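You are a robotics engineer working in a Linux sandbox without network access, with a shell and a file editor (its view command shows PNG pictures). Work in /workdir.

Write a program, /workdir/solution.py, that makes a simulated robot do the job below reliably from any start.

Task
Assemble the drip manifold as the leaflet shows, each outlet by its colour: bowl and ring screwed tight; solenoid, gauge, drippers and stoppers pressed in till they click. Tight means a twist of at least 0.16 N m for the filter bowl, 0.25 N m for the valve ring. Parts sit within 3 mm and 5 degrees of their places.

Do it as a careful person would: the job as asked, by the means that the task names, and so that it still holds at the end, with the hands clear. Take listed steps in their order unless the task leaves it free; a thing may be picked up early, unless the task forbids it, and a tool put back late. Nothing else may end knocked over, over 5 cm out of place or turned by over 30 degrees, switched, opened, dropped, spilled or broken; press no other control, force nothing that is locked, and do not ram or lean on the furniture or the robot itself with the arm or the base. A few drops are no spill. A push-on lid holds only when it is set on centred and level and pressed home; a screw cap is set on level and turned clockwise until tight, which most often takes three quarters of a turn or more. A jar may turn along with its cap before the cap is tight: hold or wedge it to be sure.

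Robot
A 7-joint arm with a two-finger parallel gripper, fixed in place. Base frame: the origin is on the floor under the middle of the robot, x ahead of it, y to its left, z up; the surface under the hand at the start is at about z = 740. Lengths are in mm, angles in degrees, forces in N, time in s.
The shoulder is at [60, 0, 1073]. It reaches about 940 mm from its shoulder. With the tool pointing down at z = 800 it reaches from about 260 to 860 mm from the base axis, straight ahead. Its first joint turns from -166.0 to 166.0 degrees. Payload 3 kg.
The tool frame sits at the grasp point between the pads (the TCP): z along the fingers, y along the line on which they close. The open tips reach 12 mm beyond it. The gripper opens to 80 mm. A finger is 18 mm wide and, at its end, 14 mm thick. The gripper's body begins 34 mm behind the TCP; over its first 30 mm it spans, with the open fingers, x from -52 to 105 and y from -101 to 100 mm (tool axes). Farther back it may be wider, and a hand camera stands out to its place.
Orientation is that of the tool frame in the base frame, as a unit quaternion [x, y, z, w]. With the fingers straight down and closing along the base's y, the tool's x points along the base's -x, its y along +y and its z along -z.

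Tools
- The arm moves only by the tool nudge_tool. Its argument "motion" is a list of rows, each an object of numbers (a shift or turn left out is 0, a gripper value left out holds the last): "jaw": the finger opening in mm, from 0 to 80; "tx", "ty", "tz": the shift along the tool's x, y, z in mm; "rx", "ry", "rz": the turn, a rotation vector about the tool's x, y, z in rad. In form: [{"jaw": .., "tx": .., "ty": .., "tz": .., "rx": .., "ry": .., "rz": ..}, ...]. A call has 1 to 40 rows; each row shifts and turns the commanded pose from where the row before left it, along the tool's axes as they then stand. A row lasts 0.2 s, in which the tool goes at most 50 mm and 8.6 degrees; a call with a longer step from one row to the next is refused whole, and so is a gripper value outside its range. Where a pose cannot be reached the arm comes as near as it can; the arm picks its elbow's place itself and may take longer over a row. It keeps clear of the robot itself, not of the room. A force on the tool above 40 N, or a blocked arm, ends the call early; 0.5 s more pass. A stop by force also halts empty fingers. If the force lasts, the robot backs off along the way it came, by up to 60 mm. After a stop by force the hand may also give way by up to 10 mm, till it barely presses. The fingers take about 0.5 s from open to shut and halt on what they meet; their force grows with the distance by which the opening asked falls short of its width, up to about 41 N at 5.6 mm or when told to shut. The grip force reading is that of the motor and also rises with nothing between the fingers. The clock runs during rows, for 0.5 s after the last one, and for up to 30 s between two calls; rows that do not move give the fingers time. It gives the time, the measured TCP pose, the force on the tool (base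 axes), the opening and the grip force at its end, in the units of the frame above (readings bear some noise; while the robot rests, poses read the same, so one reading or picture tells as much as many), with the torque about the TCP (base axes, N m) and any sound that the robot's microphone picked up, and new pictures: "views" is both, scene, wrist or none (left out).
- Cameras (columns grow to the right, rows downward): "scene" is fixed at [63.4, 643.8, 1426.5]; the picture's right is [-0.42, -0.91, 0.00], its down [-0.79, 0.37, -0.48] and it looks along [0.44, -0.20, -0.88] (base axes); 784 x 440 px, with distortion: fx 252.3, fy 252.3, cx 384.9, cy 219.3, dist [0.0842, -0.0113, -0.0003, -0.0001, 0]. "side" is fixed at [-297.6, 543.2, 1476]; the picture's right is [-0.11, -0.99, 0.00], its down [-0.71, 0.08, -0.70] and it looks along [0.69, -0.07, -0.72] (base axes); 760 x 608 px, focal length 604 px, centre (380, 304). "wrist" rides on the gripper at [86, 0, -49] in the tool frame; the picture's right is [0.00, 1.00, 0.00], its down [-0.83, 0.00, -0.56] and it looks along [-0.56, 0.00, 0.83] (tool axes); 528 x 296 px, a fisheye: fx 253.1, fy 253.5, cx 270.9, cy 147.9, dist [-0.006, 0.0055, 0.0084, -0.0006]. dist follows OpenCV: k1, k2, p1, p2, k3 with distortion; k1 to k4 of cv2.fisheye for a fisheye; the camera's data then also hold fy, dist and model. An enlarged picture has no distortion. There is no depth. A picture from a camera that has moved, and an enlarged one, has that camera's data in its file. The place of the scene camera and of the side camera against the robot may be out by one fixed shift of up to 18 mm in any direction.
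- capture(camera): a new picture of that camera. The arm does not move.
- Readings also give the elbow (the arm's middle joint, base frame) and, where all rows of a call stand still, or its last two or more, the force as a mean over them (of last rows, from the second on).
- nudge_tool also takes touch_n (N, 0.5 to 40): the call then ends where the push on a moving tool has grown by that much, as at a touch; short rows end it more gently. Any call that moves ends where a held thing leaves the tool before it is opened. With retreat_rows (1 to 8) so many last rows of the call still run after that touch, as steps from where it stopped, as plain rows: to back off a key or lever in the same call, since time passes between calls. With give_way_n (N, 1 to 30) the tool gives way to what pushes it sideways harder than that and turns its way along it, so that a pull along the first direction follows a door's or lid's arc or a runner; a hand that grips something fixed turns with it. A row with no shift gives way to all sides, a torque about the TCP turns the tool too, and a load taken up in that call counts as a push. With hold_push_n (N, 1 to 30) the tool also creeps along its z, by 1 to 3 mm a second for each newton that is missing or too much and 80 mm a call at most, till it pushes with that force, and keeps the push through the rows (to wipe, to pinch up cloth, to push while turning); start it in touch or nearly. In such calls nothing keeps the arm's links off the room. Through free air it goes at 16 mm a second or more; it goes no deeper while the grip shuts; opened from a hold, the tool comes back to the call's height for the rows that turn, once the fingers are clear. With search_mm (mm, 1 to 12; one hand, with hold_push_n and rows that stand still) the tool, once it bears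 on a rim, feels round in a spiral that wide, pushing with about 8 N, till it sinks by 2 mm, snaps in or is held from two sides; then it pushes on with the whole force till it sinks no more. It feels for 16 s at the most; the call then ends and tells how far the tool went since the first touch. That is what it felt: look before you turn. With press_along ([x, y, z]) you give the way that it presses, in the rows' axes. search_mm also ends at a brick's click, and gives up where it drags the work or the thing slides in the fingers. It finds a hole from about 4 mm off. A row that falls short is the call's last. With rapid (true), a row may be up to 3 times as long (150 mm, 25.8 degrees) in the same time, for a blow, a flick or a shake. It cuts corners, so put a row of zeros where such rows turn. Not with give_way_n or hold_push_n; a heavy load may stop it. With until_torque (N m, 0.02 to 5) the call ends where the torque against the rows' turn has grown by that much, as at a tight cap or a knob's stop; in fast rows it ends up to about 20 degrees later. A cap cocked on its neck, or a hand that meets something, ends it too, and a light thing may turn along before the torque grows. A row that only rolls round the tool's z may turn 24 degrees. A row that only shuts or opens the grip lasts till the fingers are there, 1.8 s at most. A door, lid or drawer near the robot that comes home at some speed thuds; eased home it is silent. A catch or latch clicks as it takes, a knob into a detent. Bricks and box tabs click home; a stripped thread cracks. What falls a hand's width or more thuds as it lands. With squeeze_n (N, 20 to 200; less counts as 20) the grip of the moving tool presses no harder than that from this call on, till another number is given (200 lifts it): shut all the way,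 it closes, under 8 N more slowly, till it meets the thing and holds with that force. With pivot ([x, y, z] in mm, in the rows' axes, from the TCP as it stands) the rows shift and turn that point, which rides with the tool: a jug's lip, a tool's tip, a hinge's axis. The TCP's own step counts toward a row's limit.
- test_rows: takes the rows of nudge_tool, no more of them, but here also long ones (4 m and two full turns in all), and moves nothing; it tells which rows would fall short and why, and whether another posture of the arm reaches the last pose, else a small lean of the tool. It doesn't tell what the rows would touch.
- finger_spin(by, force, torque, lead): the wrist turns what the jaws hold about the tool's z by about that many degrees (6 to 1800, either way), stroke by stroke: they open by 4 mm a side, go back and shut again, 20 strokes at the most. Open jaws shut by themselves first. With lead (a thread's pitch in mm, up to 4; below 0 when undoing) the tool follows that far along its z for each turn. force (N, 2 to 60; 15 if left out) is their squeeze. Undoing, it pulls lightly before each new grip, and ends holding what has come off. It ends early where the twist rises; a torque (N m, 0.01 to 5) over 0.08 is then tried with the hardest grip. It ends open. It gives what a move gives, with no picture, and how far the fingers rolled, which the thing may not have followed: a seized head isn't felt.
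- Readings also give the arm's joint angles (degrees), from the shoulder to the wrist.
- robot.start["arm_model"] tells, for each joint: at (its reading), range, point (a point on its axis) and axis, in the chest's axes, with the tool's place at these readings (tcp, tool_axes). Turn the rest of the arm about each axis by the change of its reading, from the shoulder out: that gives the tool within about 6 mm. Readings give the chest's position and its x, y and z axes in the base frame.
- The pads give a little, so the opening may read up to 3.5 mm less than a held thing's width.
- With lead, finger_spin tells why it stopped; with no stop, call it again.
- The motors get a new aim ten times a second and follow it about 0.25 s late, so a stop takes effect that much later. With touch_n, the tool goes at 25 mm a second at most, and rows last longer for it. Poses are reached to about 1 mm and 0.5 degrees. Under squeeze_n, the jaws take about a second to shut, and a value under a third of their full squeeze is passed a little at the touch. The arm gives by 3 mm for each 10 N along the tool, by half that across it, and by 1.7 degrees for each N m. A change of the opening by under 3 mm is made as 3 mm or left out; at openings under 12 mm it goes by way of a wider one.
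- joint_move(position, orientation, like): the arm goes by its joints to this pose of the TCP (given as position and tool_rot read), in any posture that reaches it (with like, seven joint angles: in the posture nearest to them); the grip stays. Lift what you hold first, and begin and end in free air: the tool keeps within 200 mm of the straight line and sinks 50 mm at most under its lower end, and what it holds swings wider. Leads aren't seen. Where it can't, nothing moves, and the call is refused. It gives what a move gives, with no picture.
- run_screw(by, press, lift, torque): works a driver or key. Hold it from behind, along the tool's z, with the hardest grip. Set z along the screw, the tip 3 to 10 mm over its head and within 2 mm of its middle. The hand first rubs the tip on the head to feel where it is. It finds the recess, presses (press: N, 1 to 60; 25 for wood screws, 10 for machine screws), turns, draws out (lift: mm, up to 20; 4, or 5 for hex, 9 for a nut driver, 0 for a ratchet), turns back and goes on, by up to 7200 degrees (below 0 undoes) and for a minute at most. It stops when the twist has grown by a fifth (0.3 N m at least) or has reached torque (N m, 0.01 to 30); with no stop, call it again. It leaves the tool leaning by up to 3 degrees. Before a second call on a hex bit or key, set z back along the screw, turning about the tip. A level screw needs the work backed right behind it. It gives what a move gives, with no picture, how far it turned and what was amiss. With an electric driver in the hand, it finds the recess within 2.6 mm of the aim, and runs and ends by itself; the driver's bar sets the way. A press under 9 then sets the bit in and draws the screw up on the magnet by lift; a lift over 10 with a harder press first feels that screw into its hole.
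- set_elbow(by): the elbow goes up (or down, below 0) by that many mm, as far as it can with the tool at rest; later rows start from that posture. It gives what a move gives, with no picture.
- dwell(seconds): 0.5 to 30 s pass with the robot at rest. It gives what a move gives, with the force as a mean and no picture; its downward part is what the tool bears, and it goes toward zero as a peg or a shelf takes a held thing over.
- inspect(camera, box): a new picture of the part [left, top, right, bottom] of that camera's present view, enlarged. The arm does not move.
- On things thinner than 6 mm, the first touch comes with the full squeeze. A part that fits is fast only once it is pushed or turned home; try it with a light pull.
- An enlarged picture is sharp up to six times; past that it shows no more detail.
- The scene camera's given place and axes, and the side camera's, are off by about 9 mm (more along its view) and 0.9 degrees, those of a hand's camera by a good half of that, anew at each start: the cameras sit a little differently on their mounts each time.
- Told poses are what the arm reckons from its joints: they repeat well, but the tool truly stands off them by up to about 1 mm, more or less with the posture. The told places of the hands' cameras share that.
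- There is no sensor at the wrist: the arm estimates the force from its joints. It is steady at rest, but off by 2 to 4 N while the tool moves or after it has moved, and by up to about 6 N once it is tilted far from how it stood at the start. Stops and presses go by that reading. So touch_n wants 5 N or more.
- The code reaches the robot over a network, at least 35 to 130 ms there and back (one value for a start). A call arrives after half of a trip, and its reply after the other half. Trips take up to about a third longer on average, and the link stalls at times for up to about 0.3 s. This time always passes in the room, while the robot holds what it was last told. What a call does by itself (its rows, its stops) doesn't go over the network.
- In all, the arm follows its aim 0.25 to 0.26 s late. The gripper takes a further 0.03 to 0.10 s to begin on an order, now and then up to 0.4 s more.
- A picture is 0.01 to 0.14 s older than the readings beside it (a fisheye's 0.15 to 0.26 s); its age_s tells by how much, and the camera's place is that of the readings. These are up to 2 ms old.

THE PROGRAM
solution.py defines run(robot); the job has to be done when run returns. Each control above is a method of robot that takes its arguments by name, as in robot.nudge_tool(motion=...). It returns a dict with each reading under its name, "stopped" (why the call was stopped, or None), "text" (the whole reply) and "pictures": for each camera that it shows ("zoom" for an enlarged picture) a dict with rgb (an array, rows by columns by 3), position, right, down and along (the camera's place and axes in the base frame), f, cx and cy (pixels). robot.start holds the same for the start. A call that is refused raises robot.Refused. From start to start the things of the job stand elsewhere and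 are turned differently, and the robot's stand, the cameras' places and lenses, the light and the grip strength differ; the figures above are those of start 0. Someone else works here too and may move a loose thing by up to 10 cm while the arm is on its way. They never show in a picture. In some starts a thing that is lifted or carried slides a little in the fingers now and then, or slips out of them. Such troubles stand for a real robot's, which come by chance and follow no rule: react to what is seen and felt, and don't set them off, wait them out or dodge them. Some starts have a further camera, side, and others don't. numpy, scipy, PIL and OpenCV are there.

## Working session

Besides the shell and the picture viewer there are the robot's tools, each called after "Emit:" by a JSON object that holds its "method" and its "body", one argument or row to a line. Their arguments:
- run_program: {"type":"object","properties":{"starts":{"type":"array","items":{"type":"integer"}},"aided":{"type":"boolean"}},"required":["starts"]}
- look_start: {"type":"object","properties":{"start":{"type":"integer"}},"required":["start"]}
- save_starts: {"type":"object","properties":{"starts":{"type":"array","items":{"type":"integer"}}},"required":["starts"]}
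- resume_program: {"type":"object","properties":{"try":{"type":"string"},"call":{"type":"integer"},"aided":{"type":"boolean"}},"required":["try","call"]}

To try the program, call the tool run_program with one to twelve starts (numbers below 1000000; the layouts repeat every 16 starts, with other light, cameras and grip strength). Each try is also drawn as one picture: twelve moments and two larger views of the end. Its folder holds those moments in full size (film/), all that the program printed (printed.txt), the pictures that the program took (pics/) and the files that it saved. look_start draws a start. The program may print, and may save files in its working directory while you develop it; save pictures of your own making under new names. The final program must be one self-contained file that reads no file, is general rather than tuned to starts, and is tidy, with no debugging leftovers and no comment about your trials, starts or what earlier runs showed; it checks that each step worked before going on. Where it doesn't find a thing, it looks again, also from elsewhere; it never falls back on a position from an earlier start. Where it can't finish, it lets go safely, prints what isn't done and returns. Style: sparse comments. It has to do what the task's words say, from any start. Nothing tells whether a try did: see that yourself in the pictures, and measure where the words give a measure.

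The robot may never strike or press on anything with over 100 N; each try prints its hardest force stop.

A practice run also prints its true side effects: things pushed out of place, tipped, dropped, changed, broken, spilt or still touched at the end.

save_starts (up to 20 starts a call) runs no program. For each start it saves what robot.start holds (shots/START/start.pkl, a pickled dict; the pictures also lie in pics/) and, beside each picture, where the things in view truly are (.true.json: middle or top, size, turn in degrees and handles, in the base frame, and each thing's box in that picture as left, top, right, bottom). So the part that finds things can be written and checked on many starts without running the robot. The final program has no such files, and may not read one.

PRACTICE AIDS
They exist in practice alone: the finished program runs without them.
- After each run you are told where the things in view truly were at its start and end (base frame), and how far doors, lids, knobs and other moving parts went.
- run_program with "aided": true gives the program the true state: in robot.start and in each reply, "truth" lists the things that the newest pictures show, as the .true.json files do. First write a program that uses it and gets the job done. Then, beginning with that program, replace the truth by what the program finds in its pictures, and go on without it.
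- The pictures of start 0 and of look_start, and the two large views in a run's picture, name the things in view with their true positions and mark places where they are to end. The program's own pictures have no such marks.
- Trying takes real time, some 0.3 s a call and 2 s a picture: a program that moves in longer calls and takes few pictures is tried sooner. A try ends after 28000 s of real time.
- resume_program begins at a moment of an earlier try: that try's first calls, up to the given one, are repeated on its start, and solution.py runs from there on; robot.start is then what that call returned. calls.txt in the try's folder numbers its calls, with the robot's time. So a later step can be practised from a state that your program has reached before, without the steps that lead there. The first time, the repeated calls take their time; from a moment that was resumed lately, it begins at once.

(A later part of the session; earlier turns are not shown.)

Emit:
{"method": "run_program", "body": {
  "starts": [283,284,285,286,287,288,289,290,291,292,293,294]
}}

```text
start 283: the program ran to its end; ended at 1118 s after 1003 calls; force stops 0; side effects: none; picture: runs/038_start283/film.png
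truly, at the start (base frame, mm): filter screen middle [567.0, 475.0, 775.0], turned 34.0 degrees; valve diaphragm middle [678.0, 232.0, 749.0], turned 130.0 degrees; diaphragm spring middle [477.0, 243.0, 749.0], turned 172.0 degrees; valve bonnet middle [401.0, 129.0, 756.0], turned -73.0 degrees; filter bowl middle [566.0, 279.0, 763.0], turned -33.0 degrees; valve ring middle [419.0, 400.0, 749.0], turned 162.0 degrees; valve solenoid middle [461.0, -15.0, 753.0], turned -92.0 degrees; pressure gauge middle [713.0, -412.0, 758.0], turned -155.0 degrees; red dripper middle [539.0, -531.0, 750.0], turned -94.0 degrees; blue dripper middle [369.0, -323.0, 750.0], turned 104.0 degrees; black outlet stopper middle [546.0, -260.0, 752.0], turned 66.0 degrees; green dripper middle [345.0, -172.0, 750.0], turned -136.0 degrees; green dripper middle [442.0, -239.0, 750.0], turned 93.0 degrees; red dripper middle [407.0, -68.0, 750.0], turned -145.0 degrees; blue dripper middle [350.0, -249.0, 750.0], turned -135.0 degrees; black outlet stopper middle [340.0, -112.0, 752.0], turned -97.0 degrees
truly, at the end (base frame, mm): filter screen middle [551.0, 149.0, 805.0], turned 23.0 degrees; valve diaphragm middle [550.0, 70.0, 810.0], turned 155.0 degrees; diaphragm spring middle [550.0, 70.0, 814.0], turned -170.0 degrees; valve bonnet middle [550.0, 70.0, 824.0], turned -29.0 degrees; filter bowl middle [551.0, 149.0, 826.0], turned -17.0 degrees; valve ring middle [550.0, 71.0, 807.0], turned 126.0 degrees; valve solenoid middle [550.0, 70.0, 855.0], turned 2.0 degrees; pressure gauge middle [550.0, 5.0, 808.0], turned 80.0 degrees; red dripper middle [571.0, -91.0, 813.0], turned -62.0 degrees; blue dripper middle [571.0, -131.0, 813.0], turned -52.0 degrees; black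 outlet stopper middle [571.0, -171.0, 807.0], turned 76.0 degrees; green dripper middle [571.0, -51.0, 813.0], turned -52.0 degrees; green dripper middle [529.0, -171.0, 813.0], turned -92.0 degrees; red dripper middle [529.0, -51.0, 813.0], turned -122.0 degrees; blue dripper middle [529.0, -91.0, 813.0], turned -93.0 degrees; black outlet stopper middle [529.0, -131.0, 807.0], turned -132.0 degrees

start 284: the program ran to its end; ended at 1167 s after 1049 calls; force stops 0; side effects: none; picture: runs/038_start284/film.png
truly, at the start (base frame, mm): filter screen middle [638.0, 262.0, 775.0], turned -40.0 degrees; valve diaphragm middle [441.0, 114.0, 749.0], turned 20.0 degrees; diaphragm spring middle [511.0, 479.0, 749.0], turned 144.0 degrees; valve bonnet middle [476.0, 334.0, 756.0], turned 26.0 degrees; filter bowl middle [767.0, 30.0, 763.0], turned -125.0 degrees; valve ring middle [515.0, 68.0, 749.0], turned 178.0 degrees; valve solenoid middle [714.0, -299.0, 753.0], turned -178.0 degrees; pressure gauge middle [490.0, -458.0, 758.0], turned -14.0 degrees; red dripper middle [576.0, -459.0, 750.0], turned -111.0 degrees; blue dripper middle [769.0, -118.0, 750.0], turned 9.0 degrees; black outlet stopper middle [421.0, -371.0, 752.0], turned 177.0 degrees; green dripper middle [443.0, -228.0, 750.0], turned 48.0 degrees; green dripper middle [426.0, -59.0, 750.0], turned 111.0 degrees; red dripper middle [651.0, -324.0, 750.0], turned -148.0 degrees; blue dripper middle [463.0, -293.0, 750.0], turned -126.0 degrees; black outlet stopper middle [657.0, -409.0, 752.0], turned 33.0 degrees
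truly, at the end (base frame, mm): filter screen middle [649.0, 149.0, 805.0], turned -66.0 degrees; valve diaphragm middle [649.0, 70.0, 810.0], turned 30.0 degrees; diaphragm spring middle [649.0, 70.0, 814.0], turned 86.0 degrees; valve bonnet middle [649.0, 71.0, 824.0], turned -29.0 degrees; filter bowl middle [649.0, 149.0, 826.0], turned -80.0 degrees; valve ring middle [649.0, 71.0, 807.0], turned -141.0 degrees; valve solenoid middle [649.0, 71.0, 855.0], turned -105.0 degrees; pressure gauge middle [649.0, 5.0, 808.0], turned -110.0 degrees; red dripper middle [628.0, -51.0, 813.0], turned -99.0 degrees; blue dripper middle [628.0, -91.0, 813.0], turned -132.0 degrees; black outlet stopper middle [628.0, -131.0, 807.0], turned -110.0 degrees; green dripper middle [670.0, -51.0, 813.0], turned -51.0 degrees; green dripper middle [628.0, -171.0, 813.0], turned -83.0 degrees; red dripper middle [670.0, -91.0, 813.0], turned -60.0 degrees; blue dripper middle [670.0, -131.0, 813.0], turned -92.0 degrees; black outlet stopper middle [670.0, -171.0, 807.0], turned 73.0 degrees

start 285: the program ran to its end; ended at 1241 s after 1111 calls; force stops 0; side effects: none; picture: runs/038_start285/film.png
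truly, at the start (base frame, mm): filter screen middle [230.0, 649.0, 775.0], turned 64.0 degrees; valve diaphragm middle [376.0, 640.0, 749.0], turned 146.0 degrees; diaphragm spring middle [134.0, 568.0, 749.0], turned -56.0 degrees; valve bonnet middle [143.0, 496.0, 756.0], turned 134.0 degrees; filter bowl middle [204.0, 453.0, 763.0], turned 103.0 degrees; valve ring middle [68.0, 635.0, 749.0], turned -47.0 degrees; valve solenoid middle [345.0, 368.0, 753.0], turned -103.0 degrees; pressure gauge middle [638.0, 43.0, 758.0], turned 180.0 degrees; red dripper middle [525.0, 493.0, 750.0], turned -49.0 degrees; blue dripper middle [374.0, 301.0, 750.0], turned -101.0 degrees; black outlet stopper middle [440.0, 165.0, 752.0], turned 81.0 degrees; green dripper middle [551.0, 21.0, 750.0], turned 44.0 degrees; green dripper middle [287.0, 250.0, 750.0], turned 103.0 degrees; red dripper middle [595.0, 501.0, 750.0], turned 131.0 degrees; blue dripper middle [730.0, 340.0, 750.0], turned 66.0 degrees; black outlet stopper middle [279.0, 311.0, 752.0], turned -127.0 degrees
truly, at the end (base frame, mm): filter screen middle [282.0, 566.0, 805.0], turned 35.0 degrees; valve diaphragm middle [337.0, 512.0, 810.0], turned 137.0 degrees; diaphragm spring middle [337.0, 512.0, 814.0], turned -58.0 degrees; valve bonnet middle [337.0, 512.0, 824.0], turned 124.0 degrees; filter bowl middle [282.0, 567.0, 826.0], turned 159.0 degrees; valve ring middle [337.0, 512.0, 807.0], turned -74.0 degrees; valve solenoid middle [337.0, 512.0, 855.0], turned -21.0 degrees; pressure gauge middle [384.0, 465.0, 808.0], turned 169.0 degrees; red dripper middle [409.0, 411.0, 813.0], turned -31.0 degrees; blue dripper middle [437.0, 382.0, 813.0], turned -57.0 degrees; black outlet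 stopper middle [524.0, 356.0, 807.0], turned 60.0 degrees; green dripper middle [439.0, 440.0, 813.0], turned -7.0 degrees; green dripper middle [494.0, 326.0, 813.0], turned -34.0 degrees; red dripper middle [467.0, 412.0, 813.0], turned 6.0 degrees; blue dripper middle [495.0, 384.0, 813.0], turned 4.0 degrees; black outlet stopper middle [466.0, 354.0, 807.0], turned -153.0 degrees

start 286: the program ran to its end; ended at 1241 s after 1045 calls; force stops 0; side effects: none; picture: runs/038_start286/film.png
truly, at the start (base frame, mm): filter screen middle [103.0, 763.0, 775.0], turned 113.0 degrees; valve diaphragm middle [-153.0, 646.0, 749.0], turned -154.0 degrees; diaphragm spring middle [164.0, 628.0, 749.0], turned 92.0 degrees; valve bonnet middle [26.0, 548.0, 756.0], turned -126.0 degrees; filter bowl middle [142.0, 344.0, 763.0], turned -161.0 degrees; valve ring middle [63.0, 421.0, 749.0], turned 102.0 degrees; valve solenoid middle [629.0, 159.0, 753.0], turned -159.0 degrees; pressure gauge middle [605.0, 395.0, 758.0], turned 140.0 degrees; red dripper middle [530.0, 436.0, 750.0], turned -115.0 degrees; blue dripper middle [650.0, 52.0, 750.0], turned 62.0 degrees; black outlet stopper middle [732.0, 158.0, 752.0], turned -23.0 degrees; green dripper middle [391.0, 240.0, 750.0], turned -73.0 degrees; green dripper middle [297.0, 247.0, 750.0], turned 180.0 degrees; red dripper middle [347.0, 130.0, 750.0], turned 156.0 degrees; blue dripper middle [760.0, 235.0, 750.0], turned 10.0 degrees; black outlet stopper middle [234.0, 395.0, 752.0], turned 20.0 degrees
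truly, at the end (base frame, mm): filter screen middle [248.0, 530.0, 805.0], turned 87.0 degrees; valve diaphragm middle [304.0, 475.0, 810.0], turned 124.0 degrees; diaphragm spring middle [304.0, 474.0, 814.0], turned 58.0 degrees; valve bonnet middle [303.0, 474.0, 824.0], turned 175.0 degrees; filter bowl middle [248.0, 530.0, 826.0], turned -150.0 degrees; valve ring middle [303.0, 475.0, 807.0], turned 106.0 degrees; valve solenoid middle [303.0, 474.0, 855.0], turned -18.0 degrees; pressure gauge middle [350.0, 428.0, 808.0], turned 60.0 degrees; red dripper middle [375.0, 374.0, 813.0], turned -65.0 degrees; blue dripper middle [461.0, 347.0, 813.0], turned -5.0 degrees; black outlet stopper middle [490.0, 319.0, 807.0], turned 4.0 degrees; green dripper middle [460.0, 289.0, 813.0], turned -24.0 degrees; green dripper middle [404.0, 404.0, 813.0], turned -6.0 degrees; red dripper middle [433.0, 375.0, 813.0], turned -16.0 degrees; blue dripper middle [403.0, 346.0, 813.0], turned -55.0 degrees; black outlet stopper middle [432.0, 317.0, 807.0], turned -41.0 degrees

start 287: the program ran to its end; ended at 1173 s after 1041 calls; force stops 0; side effects: none; picture: runs/038_start287/film.png
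truly, at the start (base frame, mm): filter screen middle [413.0, 656.0, 775.0], turned -156.0 degrees; valve diaphragm middle [362.0, 778.0, 749.0], turned 136.0 degrees; diaphragm spring middle [326.0, 347.0, 749.0], turned 114.0 degrees; valve bonnet middle [278.0, 783.0, 756.0], turned -130.0 degrees; filter bowl middle [244.0, 622.0, 763.0], turned -19.0 degrees; valve ring middle [271.0, 428.0, 749.0], turned 175.0 degrees; valve solenoid middle [411.0, 261.0, 753.0], turned 97.0 degrees; pressure gauge middle [680.0, 2.0, 758.0], turned -145.0 degrees; red dripper middle [503.0, 108.0, 750.0], turned 171.0 degrees; blue dripper middle [621.0, 559.0, 750.0], turned 166.0 degrees; black outlet stopper middle [728.0, 35.0, 752.0], turned -11.0 degrees; green dripper middle [776.0, 439.0, 750.0], turned 132.0 degrees; green dripper middle [667.0, 386.0, 750.0], turned 60.0 degrees; red dripper middle [444.0, 335.0, 750.0], turned -43.0 degrees; blue dripper middle [567.0, 51.0, 750.0], turned -108.0 degrees; black outlet stopper middle [468.0, 196.0, 752.0], turned -163.0 degrees
truly, at the end (base frame, mm): filter screen middle [350.0, 564.0, 805.0], turned -137.0 degrees; valve diaphragm middle [404.0, 509.0, 810.0], turned 123.0 degrees; diaphragm spring middle [404.0, 509.0, 814.0], turned 89.0 degrees; valve bonnet middle [404.0, 509.0, 824.0], turned -109.0 degrees; filter bowl middle [349.0, 564.0, 826.0], turned -32.0 degrees; valve ring middle [405.0, 509.0, 807.0], turned -179.0 degrees; valve solenoid middle [404.0, 509.0, 855.0], turned -5.0 degrees; pressure gauge middle [452.0, 463.0, 808.0], turned 135.0 degrees; red dripper middle [535.0, 411.0, 813.0], turned -25.0 degrees; blue dripper middle [506.0, 381.0, 813.0], turned -76.0 degrees; black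 outlet stopper middle [592.0, 355.0, 807.0], turned 29.0 degrees; green dripper middle [563.0, 325.0, 813.0], turned -35.0 degrees; green dripper middle [507.0, 439.0, 813.0], turned -15.0 degrees; red dripper middle [477.0, 409.0, 813.0], turned -29.0 degrees; blue dripper middle [564.0, 383.0, 813.0], turned -23.0 degrees; black outlet stopper middle [534.0, 353.0, 807.0], turned -125.0 degrees

start 288: the program ran to its end; ended at 1276 s after 1092 calls; force stops 0; side effects: none; picture: runs/038_start288/film.png
truly, at the start (base frame, mm): filter screen middle [369.0, 741.0, 775.0], turned -96.0 degrees; valve diaphragm middle [258.0, 789.0, 749.0], turned 127.0 degrees; diaphragm spring middle [324.0, 711.0, 749.0], turned 100.0 degrees; valve bonnet middle [132.0, 687.0, 756.0], turned 115.0 degrees; filter bowl middle [16.0, 615.0, 763.0], turned -159.0 degrees; valve ring middle [100.0, 559.0, 749.0], turned -71.0 degrees; valve solenoid middle [747.0, 291.0, 753.0], turned -137.0 degrees; pressure gauge middle [688.0, 175.0, 758.0], turned -149.0 degrees; red dripper middle [319.0, 293.0, 750.0], turned -149.0 degrees; blue dripper middle [716.0, 469.0, 750.0], turned -167.0 degrees; black outlet stopper middle [679.0, 91.0, 750.0], turned -105.0 degrees; green dripper middle [497.0, 502.0, 750.0], turned -129.0 degrees; green dripper middle [546.0, 297.0, 750.0], turned -108.0 degrees; red dripper middle [543.0, 552.0, 750.0], turned 100.0 degrees; blue dripper middle [749.0, 397.0, 750.0], turned 85.0 degrees; black outlet stopper middle [575.0, 462.0, 752.0], turned -165.0 degrees
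truly, at the end (base frame, mm): filter screen middle [246.0, 602.0, 805.0], turned -95.0 degrees; valve diaphragm middle [301.0, 547.0, 810.0], turned 136.0 degrees; diaphragm spring middle [301.0, 547.0, 814.0], turned 67.0 degrees; valve bonnet middle [300.0, 547.0, 824.0], turned 85.0 degrees; filter bowl middle [245.0, 602.0, 826.0], turned 92.0 degrees; valve ring middle [301.0, 547.0, 807.0], turned -39.0 degrees; valve solenoid middle [300.0, 547.0, 855.0], turned -20.0 degrees; pressure gauge middle [348.0, 500.0, 808.0], turned 94.0 degrees; red dripper middle [373.0, 446.0, 813.0], turned -94.0 degrees; blue dripper middle [401.0, 418.0, 813.0], turned -66.0 degrees; black outlet stopper middle [429.0, 390.0, 807.0], turned -77.0 degrees; green dripper middle [402.0, 476.0, 813.0], turned 29.0 degrees; green dripper middle [458.0, 361.0, 813.0], turned -25.0 degrees; red dripper middle [431.0, 447.0, 813.0], turned 6.0 degrees; blue dripper middle [459.0, 419.0, 813.0], turned -16.0 degrees; black outlet stopper middle [487.0, 391.0, 807.0], turned -171.0 degrees

start 289: the program ran to its end; ended at 539 s after 438 calls; force stops 0; side effects: none; picture: runs/038_start289/film.png
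truly, at the start (base frame, mm): filter screen middle [510.0, 570.0, 775.0], turned 118.0 degrees; valve diaphragm middle [414.0, 275.0, 749.0], turned -152.0 degrees; diaphragm spring middle [444.0, 188.0, 749.0], turned -28.0 degrees; valve bonnet middle [752.0, 446.0, 756.0], turned 70.0 degrees; filter bowl middle [614.0, 377.0, 763.0], turned 10.0 degrees; valve ring middle [410.0, 390.0, 749.0], turned -33.0 degrees; valve solenoid middle [352.0, -87.0, 753.0], turned -45.0 degrees; pressure gauge middle [330.0, -181.0, 758.0], turned 122.0 degrees; red dripper middle [546.0, -370.0, 750.0], turned -105.0 degrees; blue dripper middle [376.0, -285.0, 750.0], turned -115.0 degrees; black outlet stopper middle [450.0, -52.0, 752.0], turned -175.0 degrees; green dripper middle [662.0, 84.0, 750.0], turned 166.0 degrees; green dripper middle [372.0, 143.0, 750.0], turned 29.0 degrees; red dripper middle [496.0, -430.0, 750.0], turned -139.0 degrees; blue dripper middle [739.0, -175.0, 750.0], turned -94.0 degrees; black outlet stopper middle [349.0, -21.0, 752.0], turned 57.0 degrees
truly, at the end (base frame, mm): filter screen middle [550.0, 250.0, 805.0], turned 104.0 degrees; valve diaphragm middle [549.0, 172.0, 810.0], turned -159.0 degrees; diaphragm spring middle [549.0, 172.0, 814.0], turned -3.0 degrees; valve bonnet middle [549.0, 172.0, 824.0], turned 130.0 degrees; filter bowl middle [549.0, 250.0, 826.0], turned 65.0 degrees; valve ring middle [549.0, 172.0, 807.0], turned -65.0 degrees; valve solenoid middle [328.0, -105.0, 753.0], turned -125.0 degrees; pressure gauge middle [330.0, -181.0, 758.0], turned 122.0 degrees; red dripper middle [546.0, -370.0, 750.0], turned -105.0 degrees; blue dripper middle [376.0, -285.0, 750.0], turned -115.0 degrees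; black outlet stopper middle [450.0, -52.0, 752.0], turned -175.0 degrees; green dripper middle [662.0, 84.0, 750.0], turned 166.0 degrees; green dripper middle [372.0, 143.0, 750.0], turned 29.0 degrees; red dripper middle [496.0, -430.0, 750.0], turned -139.0 degrees; blue dripper middle [739.0, -175.0, 750.0], turned -94.0 degrees; black outlet stopper middle [349.0, -21.0, 752.0], turned 57.0 degrees
Stopped, as no solenoid can be found. Not fitted: solenoid, gauge, green dripper, red dripper, blue dripper, black stopper, red dripper, blue dripper, black stopper, green dripper.

start 290: the program ran to its end; ended at 1261 s after 1104 calls; force stops 0; side effects: none; picture: runs/038_start290/film.png
truly, at the start (base frame, mm): filter screen middle [270.0, 697.0, 775.0], turned -35.0 degrees; valve diaphragm middle [187.0, 439.0, 749.0], turned -106.0 degrees; diaphragm spring middle [349.0, 312.0, 749.0], turned 87.0 degrees; valve bonnet middle [209.0, 552.0, 756.0], turned 130.0 degrees; filter bowl middle [257.0, 610.0, 763.0], turned -37.0 degrees; valve ring middle [310.0, 436.0, 749.0], turned -51.0 degrees; valve solenoid middle [809.0, 178.0, 753.0], turned -40.0 degrees; pressure gauge middle [795.0, 78.0, 758.0], turned -132.0 degrees; red dripper middle [873.0, 334.0, 750.0], turned 18.0 degrees; blue dripper middle [831.0, 292.0, 750.0], turned -99.0 degrees; black outlet stopper middle [766.0, 131.0, 752.0], turned -111.0 degrees; green dripper middle [667.0, 400.0, 750.0], turned 24.0 degrees; green dripper middle [457.0, 264.0, 750.0], turned 38.0 degrees; red dripper middle [460.0, 195.0, 750.0], turned -43.0 degrees; blue dripper middle [698.0, 204.0, 750.0], turned -119.0 degrees; black outlet stopper middle [508.0, 284.0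, 752.0], turned -166.0 degrees
truly, at the end (base frame, mm): filter screen middle [351.0, 563.0, 805.0], turned -63.0 degrees; valve diaphragm middle [407.0, 508.0, 810.0], turned -121.0 degrees; diaphragm spring middle [407.0, 508.0, 814.0], turned 114.0 degrees; valve bonnet middle [407.0, 508.0, 824.0], turned 131.0 degrees; filter bowl middle [351.0, 563.0, 826.0], turned 68.0 degrees; valve ring middle [407.0, 508.0, 807.0], turned 24.0 degrees; valve solenoid middle [407.0, 508.0, 855.0], turned 66.0 degrees; pressure gauge middle [454.0, 462.0, 808.0], turned 103.0 degrees; red dripper middle [479.0, 408.0, 813.0], turned -63.0 degrees; blue dripper middle [566.0, 382.0, 813.0], turned -34.0 degrees; black outlet stopper middle [536.0, 352.0, 807.0], turned -84.0 degrees; green dripper middle [565.0, 324.0, 813.0], turned 0.0 degrees; green dripper middle [508.0, 438.0, 813.0], turned -18.0 degrees; red dripper middle [537.0, 410.0, 813.0], turned -35.0 degrees; blue dripper middle [508.0, 380.0, 813.0], turned -63.0 degrees; black outlet stopper middle [594.0, 354.0, 807.0], turned -142.0 degrees

start 291: the program ran to its end; ended at 1215 s after 1083 calls; force stops 0; side effects: none; picture: runs/038_start291/film.png
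truly, at the start (base frame, mm): filter screen middle [381.0, 286.0, 775.0], turned -74.0 degrees; valve diaphragm middle [384.0, 546.0, 749.0], turned -105.0 degrees; diaphragm spring middle [340.0, 434.0, 749.0], turned -73.0 degrees; valve bonnet middle [438.0, 466.0, 756.0], turned -110.0 degrees; filter bowl middle [547.0, 444.0, 763.0], turned 108.0 degrees; valve ring middle [423.0, 194.0, 749.0], turned 90.0 degrees; valve solenoid middle [698.0, -283.0, 753.0], turned -41.0 degrees; pressure gauge middle [671.0, -379.0, 758.0], turned -12.0 degrees; red dripper middle [661.0, -139.0, 750.0], turned 69.0 degrees; blue dripper middle [378.0, -330.0, 750.0], turned 106.0 degrees; black outlet stopper middle [456.0, 63.0, 752.0], turned -56.0 degrees; green dripper middle [377.0, -112.0, 750.0], turned 10.0 degrees; green dripper middle [430.0, -107.0, 750.0], turned -99.0 degrees; red dripper middle [645.0, -37.0, 750.0], turned 12.0 degrees; blue dripper middle [340.0, -201.0, 750.0], turned -66.0 degrees; black outlet stopper middle [455.0, -352.0, 752.0], turned -111.0 degrees
truly, at the end (base frame, mm): filter screen middle [547.0, 252.0, 805.0], turned -84.0 degrees; valve diaphragm middle [547.0, 175.0, 810.0], turned -170.0 degrees; diaphragm spring middle [547.0, 175.0, 814.0], turned -139.0 degrees; valve bonnet middle [546.0, 175.0, 824.0], turned -150.0 degrees; filter bowl middle [547.0, 252.0, 826.0], turned 133.0 degrees; valve ring middle [547.0, 175.0, 807.0], turned 122.0 degrees; valve solenoid middle [546.0, 175.0, 855.0], turned -36.0 degrees; pressure gauge middle [547.0, 109.0, 808.0], turned -151.0 degrees; red dripper middle [569.0, 13.0, 813.0], turned 126.0 degrees; blue dripper middle [569.0, -27.0, 813.0], turned -65.0 degrees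; black outlet stopper middle [569.0, -67.0, 807.0], turned -106.0 degrees; green dripper middle [569.0, 53.0, 813.0], turned -41.0 degrees; green dripper middle [527.0, -68.0, 813.0], turned -70.0 degrees; red dripper middle [527.0, 52.0, 813.0], turned -122.0 degrees; blue dripper middle [527.0, 12.0, 813.0], turned -112.0 degrees; black outlet stopper middle [527.0, -28.0, 807.0], turned -43.0 degrees

start 292: the program ran to its end; ended at 1267 s after 1124 calls; force stops 0; side effects: none; picture: runs/038_start292/film.png
truly, at the start (base frame, mm): filter screen middle [280.0, 816.0, 775.0], turned -38.0 degrees; valve diaphragm middle [232.0, 396.0, 749.0], turned -9.0 degrees; diaphragm spring middle [402.0, 647.0, 749.0], turned -129.0 degrees; valve bonnet middle [328.0, 322.0, 756.0], turned -56.0 degrees; filter bowl middle [398.0, 278.0, 763.0], turned -3.0 degrees; valve ring middle [205.0, 596.0, 749.0], turned 117.0 degrees; valve solenoid middle [705.0, 319.0, 753.0], turned 83.0 degrees; pressure gauge middle [579.0, -8.0, 758.0], turned 65.0 degrees; red dripper middle [541.0, 163.0, 750.0], turned -100.0 degrees; blue dripper middle [479.0, 176.0, 750.0], turned 46.0 degrees; black outlet stopper middle [379.0, 213.0, 752.0], turned 113.0 degrees; green dripper middle [535.0, 37.0, 750.0], turned 104.0 degrees; green dripper middle [825.0, 315.0, 750.0], turned -161.0 degrees; red dripper middle [824.0, 53.0, 750.0], turned -31.0 degrees; blue dripper middle [635.0, 205.0, 750.0], turned -54.0 degrees; black outlet stopper middle [695.0, 137.0, 752.0], turned 122.0 degrees
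truly, at the end (base frame, mm): filter screen middle [353.0, 495.0, 805.0], turned -123.0 degrees; valve diaphragm middle [409.0, 439.0, 810.0], turned -56.0 degrees; diaphragm spring middle [408.0, 439.0, 814.0], turned -136.0 degrees; valve bonnet middle [408.0, 439.0, 824.0], turned -41.0 degrees; filter bowl middle [353.0, 495.0, 826.0], turned -93.0 degrees; valve ring middle [408.0, 440.0, 807.0], turned 104.0 degrees; valve solenoid middle [408.0, 439.0, 855.0], turned 77.0 degrees; pressure gauge middle [455.0, 393.0, 808.0], turned -74.0 degrees; red dripper middle [479.0, 338.0, 813.0], turned -54.0 degrees; blue dripper middle [566.0, 311.0, 813.0], turned -34.0 degrees; black outlet stopper middle [594.0, 283.0, 807.0], turned 73.0 degrees; green dripper middle [509.0, 368.0, 813.0], turned 32.0 degrees; green dripper middle [564.0, 253.0, 813.0], turned -26.0 degrees; red dripper middle [537.0, 340.0, 813.0], turned 6.0 degrees; blue dripper middle [508.0, 310.0, 813.0], turned -64.0 degrees; black outlet stopper middle [536.0, 282.0, 807.0], turned 172.0 degrees

start 293: the program ran to its end; ended at 1145 s after 988 calls; force stops 0; side effects: none; picture: runs/038_start293/film.png
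truly, at the start (base frame, mm): filter screen middle [621.0, 18.0, 775.0], turned 138.0 degrees; valve diaphragm middle [590.0, -174.0, 749.0], turned 104.0 degrees; diaphragm spring middle [695.0, -291.0, 749.0], turned -179.0 degrees; valve bonnet middle [498.0, 7.0, 756.0], turned 94.0 degrees; filter bowl middle [607.0, -358.0, 763.0], turned -100.0 degrees; valve ring middle [816.0, -259.0, 749.0], turned -65.0 degrees; valve solenoid middle [43.0, -467.0, 753.0], turned 20.0 degrees; pressure gauge middle [318.0, -797.0, 758.0], turned 123.0 degrees; red dripper middle [461.0, -442.0, 750.0], turned 63.0 degrees; blue dripper middle [208.0, -291.0, 750.0], turned 33.0 degrees; black outlet stopper middle [238.0, -376.0, 752.0], turned -8.0 degrees; green dripper middle [53.0, -714.0, 750.0], turned -62.0 degrees; green dripper middle [314.0, -706.0, 750.0], turned 6.0 degrees; red dripper middle [-105.0, -620.0, 750.0], turned -151.0 degrees; blue dripper middle [-38.0, -504.0, 750.0], turned 130.0 degrees; black outlet stopper middle [183.0, -603.0, 752.0], turned -55.0 degrees
truly, at the end (base frame, mm): filter screen middle [498.0, -287.0, 805.0], turned 72.0 degrees; valve diaphragm middle [441.0, -340.0, 810.0], turned 53.0 degrees; diaphragm spring middle [441.0, -340.0, 814.0], turned 165.0 degrees; valve bonnet middle [441.0, -340.0, 824.0], turned 16.0 degrees; filter bowl middle [498.0, -286.0, 826.0], turned -12.0 degrees; valve ring middle [442.0, -340.0, 807.0], turned -56.0 degrees; valve solenoid middle [441.0, -340.0, 855.0], turned -76.0 degrees; pressure gauge middle [394.0, -386.0, 808.0], turned -88.0 degrees; red dripper middle [340.0, -410.0, 813.0], turned -158.0 degrees; blue dripper middle [311.0, -496.0, 813.0], turned -95.0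 degrees; black outlet stopper middle [283.0, -524.0, 807.0], turned -60.0 degrees; green dripper middle [253.0, -494.0, 813.0], turned -125.0 degrees; green dripper middle [369.0, -440.0, 813.0], turned -98.0 degrees; red dripper middle [340.0, -468.0, 813.0], turned -108.0 degrees; blue dripper middle [311.0, -438.0, 813.0], turned -110.0 degrees; black outlet stopper middle [282.0, -466.0, 807.0], turned -33.0 degrees

start 294: the program ran to its end; ended at 1169 s after 1056 calls; force stops 0; side effects: none; picture: runs/038_start294/film.png
truly, at the start (base frame, mm): filter screen middle [666.0, 536.0, 775.0], turned -60.0 degrees; valve diaphragm middle [671.0, 182.0, 749.0], turned -95.0 degrees; diaphragm spring middle [710.0, 330.0, 749.0], turned -179.0 degrees; valve bonnet middle [436.0, 433.0, 756.0], turned -40.0 degrees; filter bowl middle [651.0, 409.0, 763.0], turned 149.0 degrees; valve ring middle [368.0, 248.0, 749.0], turned 130.0 degrees; valve solenoid middle [693.0, -121.0, 753.0], turned -120.0 degrees; pressure gauge middle [762.0, -235.0, 758.0], turned 113.0 degrees; red dripper middle [451.0, 122.0, 750.0], turned 139.0 degrees; blue dripper middle [327.0, -236.0, 750.0], turned -48.0 degrees; black outlet stopper middle [423.0, -51.0, 752.0], turned -57.0 degrees; green dripper middle [778.0, -339.0, 750.0], turned 115.0 degrees; green dripper middle [684.0, -203.0, 750.0], turned 136.0 degrees; red dripper middle [723.0, -301.0, 750.0], turned -21.0 degrees; blue dripper middle [546.0, -455.0, 750.0], turned -118.0 degrees; black outlet stopper middle [377.0, -80.0, 752.0], turned -77.0 degrees
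truly, at the end (base frame, mm): filter screen middle [548.0, 202.0, 805.0], turned -20.0 degrees; valve diaphragm middle [548.0, 124.0, 810.0], turned -95.0 degrees; diaphragm spring middle [548.0, 124.0, 814.0], turned 118.0 degrees; valve bonnet middle [547.0, 124.0, 824.0], turned -110.0 degrees; filter bowl middle [548.0, 201.0, 826.0], turned 159.0 degrees; valve ring middle [548.0, 123.0, 807.0], turned 74.0 degrees; valve solenoid middle [547.0, 124.0, 855.0], turned 45.0 degrees; pressure gauge middle [549.0, 57.0, 808.0], turned -42.0 degrees; red dripper middle [528.0, 1.0, 813.0], turned -76.0 degrees; blue dripper middle [528.0, -39.0, 813.0], turned -131.0 degrees; black outlet stopper middle [571.0, -119.0, 807.0], turned -25.0 degrees; green dripper middle [529.0, -119.0, 813.0], turned -90.0 degrees; green dripper middle [570.0, 1.0, 813.0], turned -50.0 degrees; red dripper middle [570.0, -39.0, 813.0], turned -39.0 degrees; blue dripper middle [570.0, -79.0, 813.0], turned -60.0 degrees; black outlet stopper middle [528.0, -79.0, 807.0], turned -109.0 degrees
```

```bash
cd /workdir; ls runs/038_start289; cat runs/038_start289/printed.txt | tail -20; cmp solution.py dev/final.py; tail -70 runs/038_start289/calls.txt | cut -c1-200
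```

```text
calls.txt
film
film.png
pics
printed.txt
solution.py
Stopped, as no solenoid can be found. Not fitted: solenoid, gauge, green dripper, red dripper, blue dripper, black stopper, red dripper, blue dripper, black stopper, green dripper.
369 421.0 s nudge_tool
370 421.9 s nudge_tool
371 423.4 s nudge_tool
372 427.6 s nudge_tool
373 429.5 s nudge_tool
374 431.1 s nudge_tool
375 432.0 s nudge_tool
376 433.5 s nudge_tool
377 436.9 s nudge_tool
378 438.2 s nudge_tool
379 439.8 s nudge_tool
380 440.6 s nudge_tool
381 442.1 s nudge_tool
382 445.6 s nudge_tool
383 446.9 s nudge_tool
384 448.6 s nudge_tool
385 449.4 s nudge_tool
386 450.9 s nudge_tool
387 454.3 s nudge_tool
388 455.3 s nudge_tool
389 457.1 s nudge_tool
390 457.9 s nudge_tool
391 459.4 s nudge_tool
392 462.8 s nudge_tool
393 465.0 s nudge_tool
394 466.6 s nudge_tool
395 467.6 s nudge_tool
396 469.1 s nudge_tool
397 472.5 s nudge_tool
398 473.7 s nudge_tool
399 475.4 s nudge_tool
400 476.3 s nudge_tool
401 477.8 s nudge_tool
402 481.2 s nudge_tool
403 482.2 s nudge_tool
404 483.8 s nudge_tool
405 484.6 s nudge_tool
406 486.1 s nudge_tool
407 489.6 s nudge_tool
408 490.6 s nudge_tool
409 492.2 s nudge_tool
410 493.2 s nudge_tool
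411 494.7 s nudge_tool
412 495.9 s nudge_tool
413 496.7 s nudge_tool
414 497.5 s nudge_tool
415 498.9 s nudge_tool
416 500.1 s nudge_tool
417 501.3 s nudge_tool
418 504.6 s joint_move
419 505.5 s nudge_tool
420 505.6 s inspect
421 507.2 s nudge_tool
422 511.1 s joint_move
423 511.9 s nudge_tool
424 512.0 s capture
425 512.2 s inspect
426 512.6 s inspect
427 515.4 s nudge_tool
428 516.5 s nudge_tool
429 517.5 s nudge_tool
430 518.4 s nudge_tool
431 519.2 s nudge_tool
432 520.2 s nudge_tool
433 520.4 s inspect
434 522.7 s nudge_tool
435 523.9 s nudge_tool
436 524.9 s nudge_tool
437 526.5 s nudge_tool
438 539.4 s nudge_tool
```

```bash
cd /workdir/dev; ls; cat pp.py; cat mp.py; cat tl.py; cat raw.py; wc -l p*.py
```

```text
benches.pkl
cal0.py
cal1.py
cal6.npy
cal6b.npy
cal_32.pkl
cal_33.pkl
cal_34.pkl
cal_36.pkl
cal_37.pkl
cal_40.pkl
cal_43.pkl
cal_44.pkl
cal_45.pkl
cal_46.pkl
data.py
data2.py
dbg.py
debug.py
e1.py
e2.py
e3.py
e3lib.py
ed1.py
ed2.py
ed3.py
ed4.py
ed5.py
ed6.py
ed7.py
ed8.py
final.py
gz.pkl
gz.py
gz2.py
hb.pkl
hb.py
hb2.py
lib.py
log.txt
mc.py
mc0.txt
mc1.txt
meas.py
mk.sh
mkres.py
mkscenes.py
mock.py
mont.py
mp.py
mv.py
o1.txt
o2.txt
o3.txt
old
old2
old3
old4
old5
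old6
old7
p1_core.py
p2a_model.py
p2b_parts.py
p3_arm.py
p4a_manifold.py
p4a_old.py
p4b_parts.py
p4c_bench.py
p4d_track.py
p5_arm.py
p6_plan.py
p6b_grasp.py
p7_look.py
p8_job.py
ph1.py
ph2.py
pp.py
raw.py
rk.py
rk1.pkl
rk2.py
s1.py
s2.py
s224.py
s226.py
s227.py
s228.py
s242.py
s243.py
s256.py
s264.py
s275.py
s275b.py
s281.py
scenes.pkl
sub.py
t0.txt
t1.py
t10.py
t11.py
t12.py
t13.py
t14.py
t15.py
t16.py
t17.py
t18.py
t19.py
t2.py
t20.py
t21.py
t22.py
t23.py
t24.py
t25.py
t26.py
t27.py
t3.py
t30.py
t31.py
t32.py
t33.py
t34.py
t4.py
t5.py
t6.py
t7.py
t8.py
t9.py
tl.py
v1.py
v2.py
v3.py
v4.py
x_drop.py
xlib.py
import sys, glob, json, numpy as np, os
run, lo, hi = sys.argv[1], int(sys.argv[2]), int(sys.argv[3])
fs = [f for f in glob.glob(f'/workdir/runs/{run}/pics/*wrist.json') if lo <= int(os.path.basename(f).split('_')[0]) <= hi]
fs.sort(key=lambda f: int(os.path.basename(f).split('_')[0]))
E = np.array([[0, 1, 0], [-0.83, 0, -0.56], [-0.56, 0, 0.83]]).T
for f in fs:
    d = json.load(open(f)); d = d.get('camera', d)
    A = np.array([d['right'], d['down'], d['along']]).T
    R = A @ np.linalg.inv(E)
    tcp = np.array(d['position']) - R @ [86, 0, -49]
    print(os.path.basename(f), tcp.round(0), 'pitch %.0f' % np.degrees(np.arcsin(np.clip(R[2, 0], -1, 1))), 'yaw %.0f' % np.degrees(np.arctan2(R[1, 0], R[0, 0])))
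import sys, glob, cv2, numpy as np, os
run, lo, hi = sys.argv[1], int(sys.argv[2]), int(sys.argv[3])
S = int(os.environ.get('S', 240)); C = int(os.environ.get('C', 6))
fs = [f for f in glob.glob(f'/workdir/runs/{run}/pics/*.png') if lo <= int(os.path.basename(f).split('_')[0]) <= hi]
fs.sort(key=lambda f: int(os.path.basename(f).split('_')[0]))
only = os.environ.get('ONLY')
if only: fs = [f for f in fs if only in f]
tiles = []
for f in fs:
    im = cv2.imread(f); h, w = im.shape[:2]; s = S / max(h, w)
    im = cv2.resize(im, None, fx=s, fy=s, interpolation=cv2.INTER_AREA)
    t = np.zeros((S if not only == 'wrist' else int(S*0.57), S, 3), np.uint8); t[:im.shape[0], :im.shape[1]] = im[:t.shape[0], :S]
    cv2.putText(t, os.path.basename(f).split('_')[0], (3, 14), 0, 0.5, (0, 255, 255), 1)
    tiles.append(t)
while len(tiles) % C: tiles.append(np.zeros_like(tiles[0]))
cv2.imwrite('/workdir/m0.png', np.vstack([np.hstack(tiles[i:i + C]) for i in range(0, len(tiles), C)]))
print(len(fs))
import glob,os,cv2,numpy as np,sys
run=sys.argv[1]; ranges=[tuple(map(int,a.split('-'))) for a in sys.argv[2:]]
S,C=int(os.environ.get('S',190)),int(os.environ.get('C',8)); T=[]
for f in sorted(glob.glob(f'/workdir/runs/{run}/pics/*.png'),key=lambda f:int(os.path.basename(f).split('_')[0])):
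    n=int(os.path.basename(f).split('_')[0])
    if any(a<=n<=b for a,b in ranges):
        im=cv2.imread(f); s=S/max(im.shape[:2]); im=cv2.resize(im,None,fx=s,fy=s,interpolation=cv2.INTER_AREA)
        t=np.zeros((S,S,3),np.uint8); t[:im.shape[0],:im.shape[1]]=im[:S,:S]; cv2.putText(t,str(n),(3,14),0,.5,(0,255,255),1); T.append(t)
while len(T)%C: T.append(np.zeros_like(T[0]))
cv2.imwrite('/workdir/m0.png',np.vstack([np.hstack(T[i:i+C]) for i in range(0,len(T),C)])); print(len(T))
from data2 import *
import json, glob
E = np.array([[0, 1, 0], [-0.83, 0, -0.56], [-0.56, 0, 0.83]]).T
def pic(run, n):
    f = [f for f in glob.glob(f'/workdir/runs/{run}/pics/*.json') if int(os.path.basename(f).split('_')[0]) == n][0]
    d = json.load(open(f)); d['rgb'] = cv2.imread(f[:-4] + 'png')[..., ::-1]; return d
def names(run):
    return sorted((int(os.path.basename(f).split('_')[0]), os.path.basename(f).split('_')[1][:-5]) for f in glob.glob(f'/workdir/runs/{run}/pics/*.json'))
def calib(run):
    N = [x for x in names(run) if x[0] > 0]
    frame = spot_manifold(View(pic(run, N[0][0])))[0]
    Z = [n for n, k in N if k == 'zoom'][1:5]
    views = [View(pic(run, n)) for n in Z]
    frame, mount = fit_mount(views, frame)
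    top = views[0].project(frame.world(grid((-70, 70), (-5, 5), 55, 5)))
    grey = np.median(views[0].sample(views[0].image, top), 0)
    return frame, mount, grey.mean() / grey
View.number = 0
   242 p1_core.py
    19 p2a_model.py
   140 p2b_parts.py
   116 p3_arm.py
   133 p4a_manifold.py
   111 p4a_old.py
   251 p4b_parts.py
    71 p4c_bench.py
    66 p4d_track.py
   122 p5_arm.py
   274 p6_plan.py
   198 p6b_grasp.py
   171 p7_look.py
   441 p8_job.py
    91 ph1.py
    18 ph2.py
    11 pp.py
  2475 total
```

```bash
cd /workdir/dev; export OMP_NUM_THREADS=1 OPENBLAS_NUM_THREADS=1; python pp.py 038_start289 0 999; ls ../runs/038_start289/pics | grep png | wc -l
```

```text
000_wrist.json [ 455.   -6. 1015.] pitch -0 yaw -180
003_wrist.json [ 530.   -7. 1121.] pitch 18 yaw 179
007_wrist.json [ 551.  151. 1088.] pitch -10 yaw -180
026_wrist.json [454. 470. 994.] pitch 30 yaw -160
035_wrist.json [453. 209. 994.] pitch 30 yaw -160
045_wrist.json [455. -60. 994.] pitch 30 yaw 180
055_wrist.json [ 453. -328.  994.] pitch 30 yaw 160
061_wrist.json [ 661. -326.  994.] pitch 20 yaw -160
068_wrist.json [702. -51. 995.] pitch 30 yaw -160
077_wrist.json [704. 192. 994.] pitch 30 yaw 160
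085_wrist.json [621. 439. 988.] pitch 10 yaw -160
089_wrist.json [509. 570. 863.] pitch -0 yaw -135
149_wrist.json [614. 378. 835.] pitch -0 yaw -165
232_wrist.json [413. 274. 824.] pitch -0 yaw -165
273_wrist.json [442. 187. 821.] pitch 0 yaw -180
311_wrist.json [751. 446. 822.] pitch -12 yaw 180
354_wrist.json [409. 390. 818.] pitch -0 yaw -90
469_wrist.json [347. -83. 818.] pitch 40 yaw -45
96
```

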